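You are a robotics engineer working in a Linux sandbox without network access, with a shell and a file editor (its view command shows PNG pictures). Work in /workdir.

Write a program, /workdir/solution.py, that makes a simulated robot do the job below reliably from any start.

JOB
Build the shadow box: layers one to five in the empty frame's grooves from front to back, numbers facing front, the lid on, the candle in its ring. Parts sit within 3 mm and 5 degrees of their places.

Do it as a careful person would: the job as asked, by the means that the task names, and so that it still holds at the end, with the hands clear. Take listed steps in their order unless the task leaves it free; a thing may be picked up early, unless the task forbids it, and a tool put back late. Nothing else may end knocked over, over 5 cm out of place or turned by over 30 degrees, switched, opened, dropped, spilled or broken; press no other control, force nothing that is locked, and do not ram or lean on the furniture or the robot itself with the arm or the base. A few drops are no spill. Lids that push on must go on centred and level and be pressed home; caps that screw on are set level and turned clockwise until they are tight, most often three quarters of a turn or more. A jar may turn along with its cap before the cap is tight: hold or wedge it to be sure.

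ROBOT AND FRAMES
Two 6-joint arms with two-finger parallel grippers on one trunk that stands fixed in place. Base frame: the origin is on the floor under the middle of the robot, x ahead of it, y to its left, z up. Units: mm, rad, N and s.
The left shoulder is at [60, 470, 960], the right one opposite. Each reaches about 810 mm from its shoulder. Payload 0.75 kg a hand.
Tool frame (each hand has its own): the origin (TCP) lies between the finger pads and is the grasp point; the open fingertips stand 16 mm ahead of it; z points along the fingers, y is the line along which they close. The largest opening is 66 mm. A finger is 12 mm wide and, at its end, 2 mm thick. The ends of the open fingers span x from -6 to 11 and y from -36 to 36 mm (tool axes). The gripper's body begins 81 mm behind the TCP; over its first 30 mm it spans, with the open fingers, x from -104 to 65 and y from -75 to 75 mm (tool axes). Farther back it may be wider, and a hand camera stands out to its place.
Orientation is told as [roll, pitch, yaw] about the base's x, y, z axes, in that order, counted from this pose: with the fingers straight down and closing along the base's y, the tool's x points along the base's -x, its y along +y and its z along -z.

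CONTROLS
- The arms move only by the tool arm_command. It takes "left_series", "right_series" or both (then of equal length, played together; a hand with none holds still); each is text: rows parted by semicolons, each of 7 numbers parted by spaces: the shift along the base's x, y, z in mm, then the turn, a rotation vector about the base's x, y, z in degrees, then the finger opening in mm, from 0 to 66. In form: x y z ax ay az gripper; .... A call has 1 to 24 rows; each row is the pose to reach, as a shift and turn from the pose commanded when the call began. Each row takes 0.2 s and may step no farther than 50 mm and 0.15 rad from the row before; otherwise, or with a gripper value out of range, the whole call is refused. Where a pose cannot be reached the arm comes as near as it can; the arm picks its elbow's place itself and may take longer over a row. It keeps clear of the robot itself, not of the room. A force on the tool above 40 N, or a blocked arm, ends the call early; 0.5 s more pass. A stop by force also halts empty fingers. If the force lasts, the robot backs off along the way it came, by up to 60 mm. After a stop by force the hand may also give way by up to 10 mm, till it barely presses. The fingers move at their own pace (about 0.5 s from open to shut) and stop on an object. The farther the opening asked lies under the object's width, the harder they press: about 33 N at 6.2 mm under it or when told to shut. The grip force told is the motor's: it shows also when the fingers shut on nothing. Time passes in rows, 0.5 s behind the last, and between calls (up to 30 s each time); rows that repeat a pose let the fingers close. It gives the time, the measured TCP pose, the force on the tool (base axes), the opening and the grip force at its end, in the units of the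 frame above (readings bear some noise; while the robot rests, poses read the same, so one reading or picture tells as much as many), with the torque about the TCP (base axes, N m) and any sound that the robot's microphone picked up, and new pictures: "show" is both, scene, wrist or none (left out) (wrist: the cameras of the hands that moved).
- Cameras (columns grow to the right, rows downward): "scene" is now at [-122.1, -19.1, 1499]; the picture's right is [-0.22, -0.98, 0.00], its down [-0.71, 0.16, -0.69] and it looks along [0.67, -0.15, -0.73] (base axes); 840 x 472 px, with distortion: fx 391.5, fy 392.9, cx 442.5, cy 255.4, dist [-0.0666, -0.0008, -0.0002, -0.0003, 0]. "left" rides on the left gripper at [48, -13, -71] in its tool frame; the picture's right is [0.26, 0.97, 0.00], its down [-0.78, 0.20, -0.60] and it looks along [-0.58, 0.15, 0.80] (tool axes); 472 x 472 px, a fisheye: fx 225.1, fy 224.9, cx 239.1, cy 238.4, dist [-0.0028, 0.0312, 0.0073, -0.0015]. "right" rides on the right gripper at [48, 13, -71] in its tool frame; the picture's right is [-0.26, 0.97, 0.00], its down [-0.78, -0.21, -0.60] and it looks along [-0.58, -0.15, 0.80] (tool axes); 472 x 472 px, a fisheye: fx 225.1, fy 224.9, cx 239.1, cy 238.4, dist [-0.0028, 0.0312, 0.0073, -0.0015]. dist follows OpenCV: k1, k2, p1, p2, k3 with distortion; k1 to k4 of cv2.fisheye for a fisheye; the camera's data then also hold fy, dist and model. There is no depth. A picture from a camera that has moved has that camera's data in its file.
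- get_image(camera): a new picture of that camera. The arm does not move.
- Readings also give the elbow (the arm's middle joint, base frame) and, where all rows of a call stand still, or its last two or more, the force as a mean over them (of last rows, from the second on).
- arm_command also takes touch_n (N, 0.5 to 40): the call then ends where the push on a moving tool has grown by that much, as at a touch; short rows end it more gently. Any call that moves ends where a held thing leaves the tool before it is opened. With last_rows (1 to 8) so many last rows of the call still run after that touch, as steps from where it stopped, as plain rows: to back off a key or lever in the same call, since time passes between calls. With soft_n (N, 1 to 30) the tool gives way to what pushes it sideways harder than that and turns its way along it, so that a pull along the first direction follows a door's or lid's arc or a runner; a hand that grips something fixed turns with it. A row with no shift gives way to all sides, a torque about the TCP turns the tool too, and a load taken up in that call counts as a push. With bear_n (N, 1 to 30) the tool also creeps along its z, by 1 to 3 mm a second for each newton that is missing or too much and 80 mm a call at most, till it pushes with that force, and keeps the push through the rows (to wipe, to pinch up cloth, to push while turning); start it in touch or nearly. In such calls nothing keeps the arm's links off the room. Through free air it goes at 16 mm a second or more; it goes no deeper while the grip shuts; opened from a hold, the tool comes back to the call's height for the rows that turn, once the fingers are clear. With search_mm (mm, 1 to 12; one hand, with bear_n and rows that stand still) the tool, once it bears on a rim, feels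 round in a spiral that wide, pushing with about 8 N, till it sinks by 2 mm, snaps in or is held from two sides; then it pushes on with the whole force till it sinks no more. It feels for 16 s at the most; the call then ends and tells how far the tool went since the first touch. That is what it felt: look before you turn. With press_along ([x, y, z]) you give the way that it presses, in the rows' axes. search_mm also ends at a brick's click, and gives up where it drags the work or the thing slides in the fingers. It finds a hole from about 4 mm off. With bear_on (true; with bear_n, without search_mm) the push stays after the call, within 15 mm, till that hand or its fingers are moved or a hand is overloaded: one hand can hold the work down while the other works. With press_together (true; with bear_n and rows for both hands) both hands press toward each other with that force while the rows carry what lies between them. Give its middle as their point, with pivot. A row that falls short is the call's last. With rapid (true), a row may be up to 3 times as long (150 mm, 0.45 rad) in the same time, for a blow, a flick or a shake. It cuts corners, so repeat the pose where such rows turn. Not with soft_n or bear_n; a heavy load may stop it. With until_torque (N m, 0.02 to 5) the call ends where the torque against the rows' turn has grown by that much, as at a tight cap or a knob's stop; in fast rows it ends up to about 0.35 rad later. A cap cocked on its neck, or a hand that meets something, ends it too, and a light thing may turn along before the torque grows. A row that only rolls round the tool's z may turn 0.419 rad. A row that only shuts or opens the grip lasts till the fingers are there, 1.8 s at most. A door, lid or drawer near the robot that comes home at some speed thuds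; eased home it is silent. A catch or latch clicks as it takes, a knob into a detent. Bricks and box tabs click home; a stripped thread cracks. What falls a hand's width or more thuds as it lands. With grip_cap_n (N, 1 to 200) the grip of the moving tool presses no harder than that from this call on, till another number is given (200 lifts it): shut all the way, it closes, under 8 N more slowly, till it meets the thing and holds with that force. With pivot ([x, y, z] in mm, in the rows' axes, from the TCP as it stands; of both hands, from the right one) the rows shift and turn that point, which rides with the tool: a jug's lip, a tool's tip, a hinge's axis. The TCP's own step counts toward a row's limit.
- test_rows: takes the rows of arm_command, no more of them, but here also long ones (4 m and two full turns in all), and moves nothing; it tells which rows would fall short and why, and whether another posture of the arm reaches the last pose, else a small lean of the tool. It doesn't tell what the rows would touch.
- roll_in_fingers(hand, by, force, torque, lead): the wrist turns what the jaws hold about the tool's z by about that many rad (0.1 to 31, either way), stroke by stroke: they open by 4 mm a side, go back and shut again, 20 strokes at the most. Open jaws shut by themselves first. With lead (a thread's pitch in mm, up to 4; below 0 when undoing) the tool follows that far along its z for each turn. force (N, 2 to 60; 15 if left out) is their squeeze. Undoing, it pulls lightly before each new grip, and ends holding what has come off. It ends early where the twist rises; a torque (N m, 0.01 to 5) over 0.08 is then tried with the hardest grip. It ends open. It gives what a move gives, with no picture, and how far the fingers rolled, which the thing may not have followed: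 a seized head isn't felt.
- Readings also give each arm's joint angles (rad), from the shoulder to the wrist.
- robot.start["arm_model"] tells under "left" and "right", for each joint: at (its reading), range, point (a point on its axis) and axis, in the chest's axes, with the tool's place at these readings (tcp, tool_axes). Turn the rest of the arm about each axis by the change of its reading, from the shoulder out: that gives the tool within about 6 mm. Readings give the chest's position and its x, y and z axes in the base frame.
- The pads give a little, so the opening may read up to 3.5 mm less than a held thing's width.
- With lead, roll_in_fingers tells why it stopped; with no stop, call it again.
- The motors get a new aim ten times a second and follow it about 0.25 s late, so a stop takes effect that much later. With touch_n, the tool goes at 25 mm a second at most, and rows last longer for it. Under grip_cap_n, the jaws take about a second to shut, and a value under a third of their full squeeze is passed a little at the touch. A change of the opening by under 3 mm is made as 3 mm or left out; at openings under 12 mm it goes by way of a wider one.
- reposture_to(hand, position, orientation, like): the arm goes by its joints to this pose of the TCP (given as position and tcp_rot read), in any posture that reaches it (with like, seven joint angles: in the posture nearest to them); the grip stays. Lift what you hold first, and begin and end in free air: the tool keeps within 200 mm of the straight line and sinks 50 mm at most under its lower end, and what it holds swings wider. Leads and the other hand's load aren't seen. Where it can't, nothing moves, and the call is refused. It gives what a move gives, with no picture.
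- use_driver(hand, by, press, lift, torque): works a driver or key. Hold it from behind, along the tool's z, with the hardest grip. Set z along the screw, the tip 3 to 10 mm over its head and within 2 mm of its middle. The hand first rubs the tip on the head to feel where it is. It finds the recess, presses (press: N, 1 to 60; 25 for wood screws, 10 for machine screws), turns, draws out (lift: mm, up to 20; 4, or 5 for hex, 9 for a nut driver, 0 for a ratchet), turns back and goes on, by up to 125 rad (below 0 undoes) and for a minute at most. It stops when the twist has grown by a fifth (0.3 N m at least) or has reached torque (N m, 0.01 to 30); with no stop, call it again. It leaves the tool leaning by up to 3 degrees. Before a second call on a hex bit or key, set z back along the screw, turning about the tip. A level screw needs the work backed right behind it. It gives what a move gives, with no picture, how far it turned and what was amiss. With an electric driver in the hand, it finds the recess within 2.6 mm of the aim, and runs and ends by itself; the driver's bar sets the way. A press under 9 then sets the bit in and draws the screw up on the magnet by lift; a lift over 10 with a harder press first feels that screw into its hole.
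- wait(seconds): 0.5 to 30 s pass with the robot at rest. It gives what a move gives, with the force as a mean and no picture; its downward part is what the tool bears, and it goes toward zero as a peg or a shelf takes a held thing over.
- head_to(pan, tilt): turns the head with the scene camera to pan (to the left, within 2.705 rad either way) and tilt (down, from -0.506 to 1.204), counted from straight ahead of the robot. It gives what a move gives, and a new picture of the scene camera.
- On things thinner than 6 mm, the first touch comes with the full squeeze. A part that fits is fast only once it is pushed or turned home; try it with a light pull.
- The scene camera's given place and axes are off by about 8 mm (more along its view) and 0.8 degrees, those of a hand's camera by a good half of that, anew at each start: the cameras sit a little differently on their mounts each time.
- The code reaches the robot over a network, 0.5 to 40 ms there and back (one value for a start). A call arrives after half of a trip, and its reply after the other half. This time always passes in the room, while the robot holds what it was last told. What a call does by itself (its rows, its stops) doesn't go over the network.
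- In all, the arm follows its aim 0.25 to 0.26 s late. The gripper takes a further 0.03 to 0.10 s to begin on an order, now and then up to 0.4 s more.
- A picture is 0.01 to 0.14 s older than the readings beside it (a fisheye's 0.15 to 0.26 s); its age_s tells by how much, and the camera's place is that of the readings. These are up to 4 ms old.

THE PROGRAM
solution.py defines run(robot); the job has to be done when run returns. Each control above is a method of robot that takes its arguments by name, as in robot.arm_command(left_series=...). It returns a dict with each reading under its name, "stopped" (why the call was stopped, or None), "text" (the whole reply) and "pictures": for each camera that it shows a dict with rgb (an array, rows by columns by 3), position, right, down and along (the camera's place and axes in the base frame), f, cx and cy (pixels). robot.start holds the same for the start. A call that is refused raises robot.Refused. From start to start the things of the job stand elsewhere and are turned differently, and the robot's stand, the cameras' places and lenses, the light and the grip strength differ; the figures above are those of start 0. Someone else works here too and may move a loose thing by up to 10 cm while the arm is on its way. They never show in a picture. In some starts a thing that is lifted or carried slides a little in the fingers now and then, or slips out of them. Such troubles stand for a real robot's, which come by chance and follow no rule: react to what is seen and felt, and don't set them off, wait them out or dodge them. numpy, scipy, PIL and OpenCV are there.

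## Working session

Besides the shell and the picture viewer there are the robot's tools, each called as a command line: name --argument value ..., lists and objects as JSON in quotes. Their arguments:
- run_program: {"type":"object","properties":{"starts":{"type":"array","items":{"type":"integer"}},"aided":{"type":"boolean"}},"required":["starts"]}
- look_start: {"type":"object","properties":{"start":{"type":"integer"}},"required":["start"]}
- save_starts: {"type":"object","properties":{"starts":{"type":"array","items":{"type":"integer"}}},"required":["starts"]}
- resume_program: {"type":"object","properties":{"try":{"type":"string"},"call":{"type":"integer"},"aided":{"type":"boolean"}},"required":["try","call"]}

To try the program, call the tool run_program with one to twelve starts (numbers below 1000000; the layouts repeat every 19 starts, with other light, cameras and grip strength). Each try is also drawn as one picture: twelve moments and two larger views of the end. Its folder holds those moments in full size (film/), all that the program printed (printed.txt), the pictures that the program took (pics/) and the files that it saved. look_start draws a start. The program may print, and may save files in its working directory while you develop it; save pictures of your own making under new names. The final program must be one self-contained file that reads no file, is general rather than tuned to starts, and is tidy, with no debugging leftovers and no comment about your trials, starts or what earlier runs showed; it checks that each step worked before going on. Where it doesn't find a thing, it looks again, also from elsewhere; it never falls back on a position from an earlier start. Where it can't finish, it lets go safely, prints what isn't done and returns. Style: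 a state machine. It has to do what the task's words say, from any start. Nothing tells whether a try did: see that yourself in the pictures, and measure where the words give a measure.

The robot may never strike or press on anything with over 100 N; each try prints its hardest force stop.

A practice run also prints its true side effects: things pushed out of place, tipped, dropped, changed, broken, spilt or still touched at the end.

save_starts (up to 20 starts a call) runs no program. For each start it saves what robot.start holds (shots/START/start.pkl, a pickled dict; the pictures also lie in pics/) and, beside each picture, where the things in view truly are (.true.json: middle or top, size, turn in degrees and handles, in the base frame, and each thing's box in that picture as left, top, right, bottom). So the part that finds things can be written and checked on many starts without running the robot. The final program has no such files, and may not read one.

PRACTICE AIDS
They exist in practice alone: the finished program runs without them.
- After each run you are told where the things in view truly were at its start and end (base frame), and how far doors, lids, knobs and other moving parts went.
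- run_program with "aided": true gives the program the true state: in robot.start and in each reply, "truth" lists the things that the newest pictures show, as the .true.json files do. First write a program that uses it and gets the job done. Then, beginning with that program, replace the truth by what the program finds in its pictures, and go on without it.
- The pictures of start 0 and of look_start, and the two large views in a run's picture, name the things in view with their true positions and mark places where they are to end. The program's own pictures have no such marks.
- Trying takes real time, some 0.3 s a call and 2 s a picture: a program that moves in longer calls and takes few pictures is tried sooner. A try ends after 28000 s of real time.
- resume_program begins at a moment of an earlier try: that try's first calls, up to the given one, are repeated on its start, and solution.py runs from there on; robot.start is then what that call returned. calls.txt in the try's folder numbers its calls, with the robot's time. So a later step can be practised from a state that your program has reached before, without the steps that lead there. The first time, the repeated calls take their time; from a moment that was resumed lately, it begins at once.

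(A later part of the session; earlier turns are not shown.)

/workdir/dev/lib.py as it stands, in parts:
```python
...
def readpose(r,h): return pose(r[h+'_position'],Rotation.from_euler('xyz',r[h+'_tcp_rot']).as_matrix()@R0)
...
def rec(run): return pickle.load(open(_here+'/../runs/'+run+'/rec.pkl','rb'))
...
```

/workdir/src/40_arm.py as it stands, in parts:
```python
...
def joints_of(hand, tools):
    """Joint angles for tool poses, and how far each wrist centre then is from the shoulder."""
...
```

```bash
cd /workdir/dev && cat > t24.py <<'E'
from lib import *
import sys
L=rec(sys.argv[1]); h=sys.argv[2]
for k in range(int(sys.argv[3]),int(sys.argv[4])+1):
    n,kw,r=L[k]
    if n=='arm_command' and h+'_series' in kw and not isinstance(r,str):
        rows=kw[h+'_series'].split(';'); T=readpose(r,h); q,d=joints_of(h,T)
        print(k,len(rows),'last',np.array(rows[-1].split(),float),'->',r[h+'_position'],'F',r[h+'_contact_force'],'w',r[h+'_grip_width'],'q',q,'str %.0f'%d,r['stopped'] or '')
E
OMP_NUM_THREADS=1 python t24.py 013_start10 left 122 200; grep -n "^\[1[0-9][0-9] \|plan" ../runs/013_start10/printed.txt | head; sed -n 135,175p ../runs/013_start10/printed.txt | grep -v TRUE| cut -c1-170
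```

```text
122 2 last [0. 0. 0. 0. 0. 0. 0.] -> [291.3, 130.0, 869.5] F [-1.1, 0.9, 2.1] w 0.5 q [-1.01  0.57  1.44  0.08  1.51  0.53] str 493 
123 11 last [  0.62  -1.   124.71  -0.12   0.17  -0.54   0.  ] -> [292.1, 128.3, 979.5] F [1.4, -0.1, -2.2] w 0.5 q [-1.01  0.49  1.19  0.08  1.87  0.57] str 532 
124 24 last [  5.78 -59.72  40.05  -5.94 -20.65  74.32   0.  ] -> [298.7, 70.4, 1030.0] F [-2.7, 4.8, -1.5] w 0.5 q [-1.04  0.49  0.98  0.01  1.81 -0.8 ] str 560 
125 24 last [ 12.47 -72.69  19.26  -9.66   3.09  76.11   0.  ] -> [308.7, -3.9, 1047.5] F [-4.6, 7.4, -2.4] w 0.5 q [-1.04  0.62  0.7  -0.14  1.71 -2.14] str 587 
126 11 last [ 14.92 -40.97 -30.66  -4.94   6.51  26.36   0.  ] -> [324.0, -46.3, 1018.6] F [0.2, -1.7, 0.5] w 0.5 q [-1.03  0.73  0.63 -0.19  1.57 -2.6 ] str 592 
133 17 last [ -2.86   3.53 -30.77  -3.29  -1.57   0.27   0.  ] -> [324.4, -42.6, 974.0] F [5.4, -7.6, 1.2] w 0.5 q [-1.03  0.64  0.93 -0.2   1.33 -2.56] str 566 
136 19 last [-3.66 -0.5  13.46 -1.66 -1.27 -0.26  0.  ] -> [320.6, -43.1, 984.4] F [4.6, -9.4, 0.9] w 0.5 q [-1.04  0.6   0.97 -0.2   1.29 -2.56] str 561 
139 21 last [  0.42   0.14 -16.22  -0.05   0.46  -0.12   0.  ] -> [320.5, -43.0, 972.5] F [4.9, -7.7, 1.8] w 0.5 q [-1.03  0.6   1.01 -0.21  1.25 -2.54] str 557 
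142 4 last [  0.03  -0.07 -17.34  -0.01   0.02   0.06   0.  ] -> [320.0, -41.7, 955.9] F [4.5, -6.2, 0.5] w 0.7 q [-1.03  0.6   1.07 -0.22  1.2  -2.53] str 550 
145 8 last [  0.12  -0.14 -42.67  -0.02   0.03   0.16   0.  ] -> [319.6, -41.6, 926.4] F [0.1, 0.0, 2.1] w 0.5 q [-1.03  0.6   1.17 -0.23  1.07 -2.5 ] str 535 
148 9 last [-0.2   0.28 74.24  0.05 -0.07 -0.29  0.  ] -> [318.6, -41.0, 980.2] F [1.3, -0.3, -2.6] w 0.5 q [-1.03  0.6   0.99 -0.21  1.29 -2.55] str 559 
149 18 last [ 2.08 -2.09  7.68 -0.28 -0.73  0.28  0.  ] -> [323.8, -45.6, 990.1] F [6.5, -8.7, 1.1] w 0.5 q [-1.03  0.61  0.93 -0.2   1.31 -2.57] str 565 
152 18 last [-3.84  3.96 -2.22  1.56  0.66 -0.43  0.  ] -> [319.6, -40.9, 992.4] F [5.1, -7.7, 1.6] w 0.5 q [-1.04  0.61  0.93 -0.19  1.34 -2.56] str 565 
155 21 last [  0.79  -0.84 -23.79   0.35   0.16  -0.11   0.  ] -> [319.6, -42.2, 967.3] F [4.4, -8.7, 0.7] w 0.5 q [-1.04  0.62  0.99 -0.19  1.28 -2.55] str 559 
158 3 last [  0.02  -0.05 -11.64  -0.01   0.01   0.04   0.  ] -> [319.3, -41.5, 954.7] F [5.0, -8.8, -0.3] w 0.7 q [-1.04  0.62  1.03 -0.2   1.24 -2.54] str 554 
161 7 last [  0.1   -0.15 -40.81  -0.02   0.03   0.14   0.  ] -> [318.4, -39.7, 924.7] F [1.6, -4.3, 2.4] w 0.7 q [-1.04  0.62  1.14 -0.21  1.12 -2.51] str 539 
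164 9 last [-0.19  0.34 74.25  0.05 -0.07 -0.29  0.  ] -> [318.7, -41.1, 985.6] F [0.2, -0.1, -2.0] w 0.5 q [-1.04  0.62  0.93 -0.19  1.34 -2.56] str 565 
165 18 last [ 1.06 -0.54  2.64  0.03 -0.34 -0.02  0.  ] -> [321.1, -41.8, 988.9] F [4.4, -8.3, 1.1] w 0.5 q [-1.04  0.63  0.9  -0.19  1.36 -2.56] str 569 
168 21 last [ -2.14   0.56 -19.97   0.54   0.03  -0.09   0.  ] -> [318.2, -40.5, 971.2] F [6.3, -7.8, 1.3] w 0.5 q [-1.04  0.62  0.98 -0.18  1.3  -2.55] str 560 
171 4 last [  0.03  -0.07 -15.57  -0.01   0.01   0.06   0.  ] -> [317.8, -40.9, 958.6] F [4.4, -7.4, 0.9] w 0.5 q [-1.04  0.62  1.02 -0.19  1.25 -2.54] str 555 
174 8 last [  0.14  -0.2  -44.75  -0.02   0.03   0.17   0.  ] -> [317.6, -40.2, 925.3] F [0.7, 0.9, 2.1] w 0.7 q [-1.04  0.62  1.14 -0.19  1.12 -2.52] str 540 
177 9 last [-0.22  0.31 74.26  0.04 -0.06 -0.3   0.  ] -> [316.4, -39.9, 977.0] F [0.9, -0.1, -2.7] w 0.5 q [-1.04  0.62  0.96 -0.19  1.33 -2.55] str 563 
178 19 last [ 2.17 -0.94 11.4  -0.37 -0.67  0.26  0.  ] -> [321.7, -42.5, 996.0] F [5.1, -8.1, 2.2] w 0.5 q [-1.04  0.63  0.87 -0.17  1.38 -2.57] str 572 
181 17 last [-3.12  1.58 -7.83  0.54  0.61 -0.33  0.  ] -> [318.3, -40.2, 987.4] F [5.1, -9.2, 1.1] w 0.5 q [-1.04  0.62  0.91 -0.18  1.37 -2.56] str 568 
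184 21 last [  0.26  -0.71 -18.43   0.02  -0.04  -0.07   0.  ] -> [317.7, -41.4, 972.1] F [3.4, -5.7, 0.6] w 0.5 q [-1.04  0.62  0.97 -0.18  1.3  -2.55] str 561 
187 22 last [ 0.81  0.44 -3.11  0.29  0.03  0.43  0.  ] -> [318.4, -40.1, 967.2] F [4.4, -8.2, 0.4] w 0.5 q [-1.04  0.62  0.99 -0.18  1.29 -2.56] str 559 
190 22 last [ 0.19 -0.76  1.79  0.01  0.08 -0.17  0.  ] -> [318.9, -41.3, 968.2] F [4.9, -8.8, 1.0] w 0.5 q [-1.04  0.63  0.97 -0.18  1.31 -2.56] str 562 
193 3 last [  0.02  -0.03 -12.29  -0.01   0.01   0.05   0.  ] -> [318.0, -40.3, 955.6] F [4.7, -7.3, -0.5] w 0.5 q [-1.04  0.63  1.01 -0.18  1.26 -2.55] str 556 
196 7 last [  0.09  -0.1  -41.44  -0.02   0.02   0.15   0.  ] -> [317.0, -40.0, 925.5] F [1.6, -2.7, 0.7] w 0.5 q [-1.04  0.62  1.12 -0.19  1.14 -2.52] str 542 
199 9 last [-0.19  0.24 74.25  0.04 -0.06 -0.33  0.  ] -> [317.8, -41.7, 991.6] F [-1.0, 2.1, -2.6] w 0.5 q [-1.04  0.63  0.9  -0.18  1.37 -2.57] str 569 
200 18 last [ 0.69  0.91 -3.22  0.24 -0.02 -0.25  0.  ] -> [319.5, -40.9, 986.2] F [5.4, -9.1, 1.3] w 0.5 q [-1.04  0.64  0.89 -0.17  1.38 -2.56] str 570 
15:   plan left tilt -20 release 12
62:   plan left tilt -25 release 16
91:[101 39s] release 2
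93:[103 39s] check 2
96:[110 41s] survey 3
98:[111 42s] choose 3
99:   plan left tilt -20 release 20
100:[111 42s] reach 3
103:[113 43s] grasp 3
113:[122 48s] lift 3
   [157] watch q [70 86 76] n [612 219 286] feet [ 0.1 -0.5 99.3] rot [-0.1  0.3 -0.5] hold [ 0.8 -0.  -0.2] [0.  0.3 0. ]
[157 57s] insert 3
   [160] watch q [69 86 72] n [605 289 369] feet [-1.  -1.  86.5] rot [-0.2  0.3 -0.5] hold [ 0.5 -0.   0.1] [0.1 0.5 0. ]
   [163] watch q [74 83 81] n [673 191 468] feet [-0.3 -0.7 56.7] rot [ 0.4 -1.1 -0.3] hold [ 0.2  0.  -0.3] [ 0.2  0.8 -0. ]
[164 59s] align 3
   [167] watch q [72 91 79] n [712 271 286] feet [  1.8   2.2 120.8] rot [-0.  -0.5  0.2] hold [ 0.2 -0.  -0.3] [0.1 1.6 0.1]
   [170] watch q [71 84 77] n [631 249 302] feet [ -0.   -0.6 103.3] rot [-0.  -0.1 -0. ] hold [ 0.5  0.1 -0.1] [-0.1  1.4  0. ]
[170 60s] insert 3
   [173] watch q [71 83 73] n [591 303 336] feet [ 0.3 -0.6 90.5] rot [ 0.1 -0.1 -0.1] hold [ 0.8  0.1 -0.3] [-0.1  1.2  0. ]
   [176] watch q [74 83 81] n [662 185 467] feet [ 1.1 -0.2 57.2] rot [ 0.5 -1.1  0. ] hold [0.2 0.1 0.1] [-0.1  1.3 -0.1]
[177 62s] align 3
   [180] watch q [72 84 77] n [709 257 272] feet [  2.8   4.2 128.1] rot [ 0.6 -0.6  0.3] hold [ 0.3  0.  -0.2] [ 0.1  1.7 -0. ]
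   [183] watch q [71 89 77] n [709 277 291] feet [ -0.6  -0.3 119.2] rot [-0.1 -0.   0.1] hold [ 0.3 -0.  -0.2] [0.1 1.7 0. ]
   [186] watch q [71 83 76] n [629 243 333] feet [  0.9  -0.8 103.8] rot [ 0.  -0.3 -0.4] hold [ 0.6  0.1 -0.1] [-0.1  1.5 -0. ]
   [189] watch q [71 86 78] n [596 223 303] feet [-0.7  0.  98.9] rot [ 0.1 -0.   0.2] hold [ 0.7 -0.   0.1] [ 0.   1.5 -0. ]
   [192] watch q [68 86 79] n [626 251 315] feet [  0.2   0.5 100. ] rot [0.  0.2 0.1] hold [0.3 0.  0.2] [-0.   1.5  0. ]
[192 67s] insert 3
   [195] watch q [69 87 73] n [591 290 373] feet [-1.  -0.5 87.2] rot [-0.   0.3  0.1] hold [ 0.3 -0.  -0. ] [0.  1.6 0. ]
   [198] watch q [75 80 81] n [660 191 471] feet [ 0.5 -0.5 57.4] rot [ 0.6 -0.8 -0. ] hold [ 0.2  0.  -0. ] [ 0.   1.6 -0. ]
[199 69s] align 3
   [202] watch q [71 88 78] n [710 278 300] feet [  0.8   1.5 117.8] rot [ 0.1 -0.1  0.2] hold [ 0.3 -0.  -0.3] [ 0.1  2.2 -0.1]
   [205] watch q [71 87 71] n [598 224 360] feet [-0.2 -1.5 99.8] rot [ 0.1 -0.2 -0.4] hold [ 0.  -0.1 -0.2] [0.  2.3 0. ]
   [208] watch q [72 85 76] n [631 254 321] feet [ -0.8   0.9 101.4] rot [-0.4  0.1 -0. ] hold [ 0.1 -0.   0.1] [-0.1  2.2  0. ]
   [211] watch q [70 86 72] n [600 224 326] feet [ 1.1 -0.7 99.6] rot [ 0.2 -0.1  0. ] hold [ 0.2 -0.   0.1] [ 0.1  2.2 -0. ]
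```

```bash
cd /workdir/dev && grep -n "watch" ../runs/013_start10/printed.txt | awk -F'hold' '{print $1 "hold" $2}' | sed -n '60,240p' | cut -c1-160 | awk 'NR%6==0' ; OMP_NUM_THREADS=1 python t24.py 013_start10 left 770 832 | cut -c1-130
```

```text
231:   [293] watch q [72 82 75] n [633 263 324] feet [  1.2   0.4 103. ] rot [-0.   0.  -0.3] hold [-0.1  0.1  0.4] [-0.   3.3 -0. ]
245:   [312] watch q [70 92 78] n [709 203 298] feet [  2.1   4.3 123.1] rot [ 0.5 -0.3  0.5] hold [-0.1 -0.   0.3] [0.1 3.7 0. ]
258:   [330] watch q [75 80 77] n [664 190 529] feet [ 0.4 -0.4 51.9] rot [ 0.1 -0.6 -0.1] hold [-0.1  0.1  0.5] [-0.   3.6 -0.1]
271:   [349] watch q [71 82 76] n [633 264 329] feet [ -0.2  -0.6 101.3] rot [-0.2  0.4 -0.2] hold [0.1 0.  0.8] [-0.   3.8  0. ]
292:   [384] watch q [71 87 77] n [633 263 317] feet [ -1.5  -1.6 103.5] rot [-0.3  0.1  0.1] hold [-0.2  0.   0.6] [-0.   4.7  0. ]
306:   [403] watch q [71 82 77] n [638 264 350] feet [  0.4   0.2 102.8] rot [-0.1 -0.1  0.1] hold [-0.5  0.   0.7] [0.  5.6 0. ]
320:   [422] watch q [71 79 77] n [643 261 357] feet [  1.7   0.7 102.3] rot [ 0.2 -0.3 -0.3] hold [-0.4  0.1  0.8] [-0.   6.   0.1]
334:   [441] watch q [72 80 79] n [642 265 352] feet [  0.5   1.1 102.4] rot [-0.1  0.1  0.1] hold [-0.5  0.   0.9] [-0.   5.9  0.1]
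348:   [460] watch q [73 87 80] n [642 264 365] feet [ -1.    1.8 103.3] rot [0.2 0.  0.3] hold [-0.7  0.   0.9] [-0.1  6.5  0.1]
369:   [493] watch q [79 90 83] n [692 264 289] feet [ -0.7   0.4 119.9] rot [ 0.2 -0.1  0. ] hold [-0.8 -0.2  1.1] [0.3 6.9 0. ]
383:   [512] watch q [74 88 84] n [647 224 293] feet [ -0.8  -1.5 119.4] rot [-0.1  0.   0.2] hold [-1.  -0.2  1.1] [0.3 7.7 0.1]
395:   [530] watch q [73 77 78] n [586 241 365] feet [ -0.2   0.7 101.2] rot [-0.1 -0.  -0.2] hold [-1.  -0.2  1.1] [0.2 7.6 0.1]
409:   [549] watch q [73 83 77] n [592 251 366] feet [ -0.8  -0.1 103. ] rot [ 0.3 -0.2  0.1] hold [-1.2 -0.2  1. ] [0.3 8.1 0.1]
424:   [568] watch q [70 79 75] n [556 212 423] feet [-1.  -0.8 87.4] rot [-0.1 -0.1 -0. ] hold [-1.1 -0.1  1.1] [0.2 8.  0.1]
437:   [587] watch q [76 83 78] n [570 235 376] feet [-0.4 -0.9 97.5] rot [-0.1  0.5 -0.2] hold [-1.2 -0.1  1.2] [0.2 8.4 0.1]
458:   [621] watch q [76 81 77] n [564 255 355] feet [  1.2   0.  102.2] rot [0.1 0.  0.1] hold [-1.6 -0.2  1.3] [0.3 9.  0.1]
472:   [640] watch q [77 84 78] n [626 267 359] feet [  2.2   3.4 112.5] rot [0.1 0.1 0.4] hold [-1.6 -0.1  1.5] [0.2 9.5 0.2]
485:   [658] watch q [77 84 73] n [693 136 581] feet [-0.5 -1.1 49.6] rot [-0.  -0.6 -0.2] hold [-1.6 -0.1  1.5] [-0.   9.7  0.1]
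499:   [677] watch q [81 86 74] n [732 138 552] feet [-0.3 -1.2 53.1] rot [ 0.  -0.8 -0.1] hold [-1.6 -0.1  1.6] [ 0.  10.5  0.1]
513:   [696] watch q [79 82 68] n [735 135 628] feet [-0.8 -1.  47.2] rot [-0.  -0.1 -0.2] hold [-1.9 -0.   1.6] [-0.  11.3  0.1]
526:   [715] watch q [68 80 77] n [590 264 420] feet [  0.6  -0.8 100.8] rot [0.1 0.4 0.1] hold [-2.1 -0.2  1.7] [ 0.3 11.8  0.1]
554:   [771] watch q [52 88 38] n [545 249 397] feet [ -0.6  -0.8 101.6] rot [0.  0.4 0.1] hold [-2.4  0.   2. ] [-0.1 11.7 -0. ]
569:   [790] watch q [50 77 74] n [515 265 372] feet [ 0.4  0.3 95.2] rot [ 0.1 -0.8 -0.5] hold [-9.9 -0.   1.1] [ 0.  12.1  0. ]
584:   [810] watch q [51 77 74] n [519 256 371] feet [-1.5  0.3 96.5] rot [-0.2  0.6 -0.1] hold [-10.   -0.    1.1] [ 0.1 12.   0. ]
598:   [829] watch q [51 82 77] n [515 255 358] feet [-0.2 -0.5 96.8] rot [-0.5  0.5 -0.3] hold [-10.2  -0.1   1.1] [ 0.1 12.4  0. ]
772 22 last [ 0.91  0.14 -0.98 -0.43  0.06 -0.04  0.  ] -> [304.0, -28.4, 968.8] F [5.7, -10.0, 1.9] w 0.5 q [-1.08  0.7   0.82 -0
775 23 last [-0.75 -0.84  3.32  0.06  0.06  0.18  0.  ] -> [303.0, -29.4, 972.8] F [3.5, -6.6, -1.0] w 0.5 q [-1.09  0.71  0.79 -0
778 3 last [ -0.15   0.2  -13.41  -0.01   0.01   0.01   0.  ] -> [303.1, -29.0, 966.8] F [4.2, -8.1, 4.6] w 0.7 q [-1.09  0.69  0.
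781 5 last [ 0.36 -0.47 32.36  0.01 -0.03 -0.04  0.  ] -> [303.1, -29.4, 1006.2] F [-4.5, 8.8, -2.9] w 0.5 q [-1.08  0.7   0.69 -0
782 17 last [  0.27  -0.39 -14.7    1.17   0.42   0.18   0.  ] -> [304.0, -30.9, 977.1] F [5.7, -11.2, 1.7] w 0.5 q [-1.09  0.74  
785 22 last [-0.44  1.53 -4.79 -1.29 -0.3  -0.42  0.  ] -> [303.4, -28.9, 971.3] F [5.0, -10.7, 1.7] w 0.5 q [-1.08  0.7   0.8  -0
788 3 last [ -0.02  -0.   -11.96  -0.     0.01   0.05   0.  ] -> [303.5, -28.4, 966.7] F [3.7, -6.6, 4.6] w 0.7 q [-1.08  0.69  0.
791 5 last [ 0.04  0.08 32.21  0.01 -0.03 -0.15  0.  ] -> [303.0, -28.2, 1006.7] F [-4.5, 8.1, -2.5] w 0.5 q [-1.08  0.69  0.7  -0
792 17 last [  0.38  -1.17 -15.29   1.51   0.34   0.26   0.  ] -> [303.4, -30.2, 985.3] F [1.4, -2.0, 0.9] w 0.5 q [-1.09  0.73  0
795 21 last [ -0.05   0.79 -12.86  -0.66   0.04  -0.04   0.  ] -> [303.7, -29.1, 968.0] F [3.9, -7.8, 1.1] w 0.5 q [-1.08  0.71  0
798 23 last [-0.39 -0.2   4.22 -0.53 -0.21  0.32  0.  ] -> [302.9, -30.1, 967.6] F [5.0, -10.4, 2.2] w 0.5 q [-1.09  0.71  0.8  -0
801 3 last [-0.01 -0.   -8.8  -0.    0.01  0.04  0.  ] -> [302.1, -28.9, 966.7] F [0.0, -1.4, 1.5] w 0.5 q [-1.09  0.69  0.85 -0.0
804 5 last [ 0.04  0.07 32.22  0.01 -0.03 -0.16  0.  ] -> [301.4, -28.1, 1004.4] F [-2.0, 5.8, -2.1] w 0.5 q [-1.09  0.7   0.71 -0
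805 17 last [  1.74  -1.1  -13.16   1.09   0.29  -0.16   0.  ] -> [304.4, -31.2, 984.7] F [3.5, -7.5, 2.7] w 0.5 q [-1.08  0.75  0
808 21 last [ -0.98   1.47 -12.48  -0.52  -0.33  -0.01   0.  ] -> [303.9, -29.1, 968.1] F [6.3, -10.5, 2.7] w 0.5 q [-1.08  0.72  
811 23 last [-0.57 -0.46  4.15 -0.58 -0.16  0.15  0.  ] -> [304.5, -29.6, 971.3] F [5.0, -8.8, 1.6] w 0.5 q [-1.08  0.71  0.79 -0.
814 22 last [-1.07 -0.01  1.3   0.04  0.14  0.04  0.  ] -> [302.3, -29.4, 971.5] F [5.3, -10.8, 0.7] w 0.5 q [-1.09  0.71  0.79 -0
817 22 last [ 0.91 -0.05  0.62 -0.14 -0.17 -0.14  0.  ] -> [303.1, -29.4, 972.4] F [4.5, -9.7, 1.3] w 0.5 q [-1.08  0.7   0.8  -0.
820 3 last [ -0.04   0.03 -13.74  -0.     0.01   0.06   0.  ] -> [303.0, -29.0, 966.7] F [4.0, -6.1, 5.5] w 0.7 q [-1.08  0.69  0.
823 5 last [ 0.07  0.01 32.24  0.01 -0.03 -0.15  0.  ] -> [302.7, -29.2, 1003.8] F [-4.0, 8.1, -3.0] w 0.5 q [-1.09  0.7   0.7  -0
824 17 last [  0.53  -0.66 -12.38   1.59   0.51  -0.01   0.  ] -> [303.9, -29.7, 986.7] F [2.0, -5.6, 2.5] w 0.5 q [-1.09  0.74  0
827 21 last [ -1.16  -0.09 -14.48  -0.4    0.02  -0.22   0.  ] -> [303.5, -30.7, 968.4] F [5.0, -9.1, 3.1] w 0.5 q [-1.09  0.73  0
830 3 last [-0.02  0.01 -9.06 -0.    0.01  0.04  0.  ] -> [303.4, -30.5, 967.6] F [3.6, -5.1, 7.9] w 0.7 q [-1.09  0.71  0.8  -0.0
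```

```bash
cd /workdir/dev && sed -n 535,556p ../runs/013_start10/printed.txt | cut -c1-170; OMP_NUM_THREADS=1 python replay.py 013_start10 763 765 | tail -8
```

```text
Trouble with layer 3: it does not go in
[724 239s] back_off 3
[735 242s] begin 3
[735 242s] survey 3
   reg mat 0.98 sample 0.81 frame 0.67 1 0.71 lid 0.94 candle 1.00 holder 0.92 4 0.85 5 0.89 cam [-0.  -0.4 -0.1  7.1 -4.7 -6.3]
[736 243s] carry 3
   reg mat 0.88 frame 0.51 1 0.34 2 0.04 lid 0.98 candle 0.65 holder 0.82 4 0.77 5 0.86 cam [ -0.3   0.2   0.1  -5.6  -4.  -11.7]
Trouble with layer 3: it or the frame is not where it should be
[746 246s] back_off 3
[754 246s] begin 3
[754 246s] survey 3
   reg mat 0.98 sample 0.80 frame 0.68 1 0.71 lid 0.94 candle 0.97 holder 0.92 4 0.85 5 0.89 cam [-0.  -0.4 -0.1  7.5 -5.1 -5.9]
[755 247s] carry 3
   reg mat 0.38 frame 0.51 1 0.11 2 0.02 lid 0.98 candle 0.58 holder 0.79 4 0.72 5 0.82 cam [-0.5 -0.3 -0.   0.3 -2.4 -2.6]
   [765] watch q [50 90 39] n [614 231 293] feet [-10.7  -5.5 135.7] rot [-0.6  1.2 -0.5] hold [-3.7 -0.   1.7] [ 0.1 12.4  0.1]
        TRUE-mine [ 8.9  0.4 -0.5] yaw 179 tilt 1
[765 250s] align 3
   [768] watch q [51 86 41] n [548 210 374] feet [ -1.1  -0.3 105.7] rot [-0.8  1.   0.1] hold [-3.3  0.   2.1] [-0. 12.  0.]
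        TRUE-mine [ 9.2 -0.1 -0.5] yaw -180 tilt 1
   [771] watch q [52 88 38] n [545 249 397] feet [ -0.6  -0.8 101.6] rot [0.  0.4 0.1] hold [-2.4  0.   2. ] [-0.1 11.7 -0. ]
        TRUE-mine [ 9.4  0.1 -0.4] yaw -180 tilt 1
   [774] watch q [50 90 42] n [525 225 408] feet [-0.8  0.9 97.4] rot [ 0.1 -0.  -0.2] hold [-1.9 -0.1  2. ] [ 0.1 11.4  0. ]
[755 0s] carry 3
   reg mat 0.38 frame 0.51 1 0.11 2 0.02 lid 0.98 candle 0.58 holder 0.79 4 0.72 5 0.82 cam [-0.5 -0.3 -0.   0.3 -2.4 -2.6]
   [765] watch q [50 90 39] n [614 231 293] feet [-10.7  -5.5 135.7] rot [-0.6  1.2 -0.5] hold [-3.7 -0.   1.7] [ 0.1 12.4  0.1]
        TRUE-mine [ 8.9  0.4 -0.5] yaw 179 tilt 1
[765 3s] align 3
```

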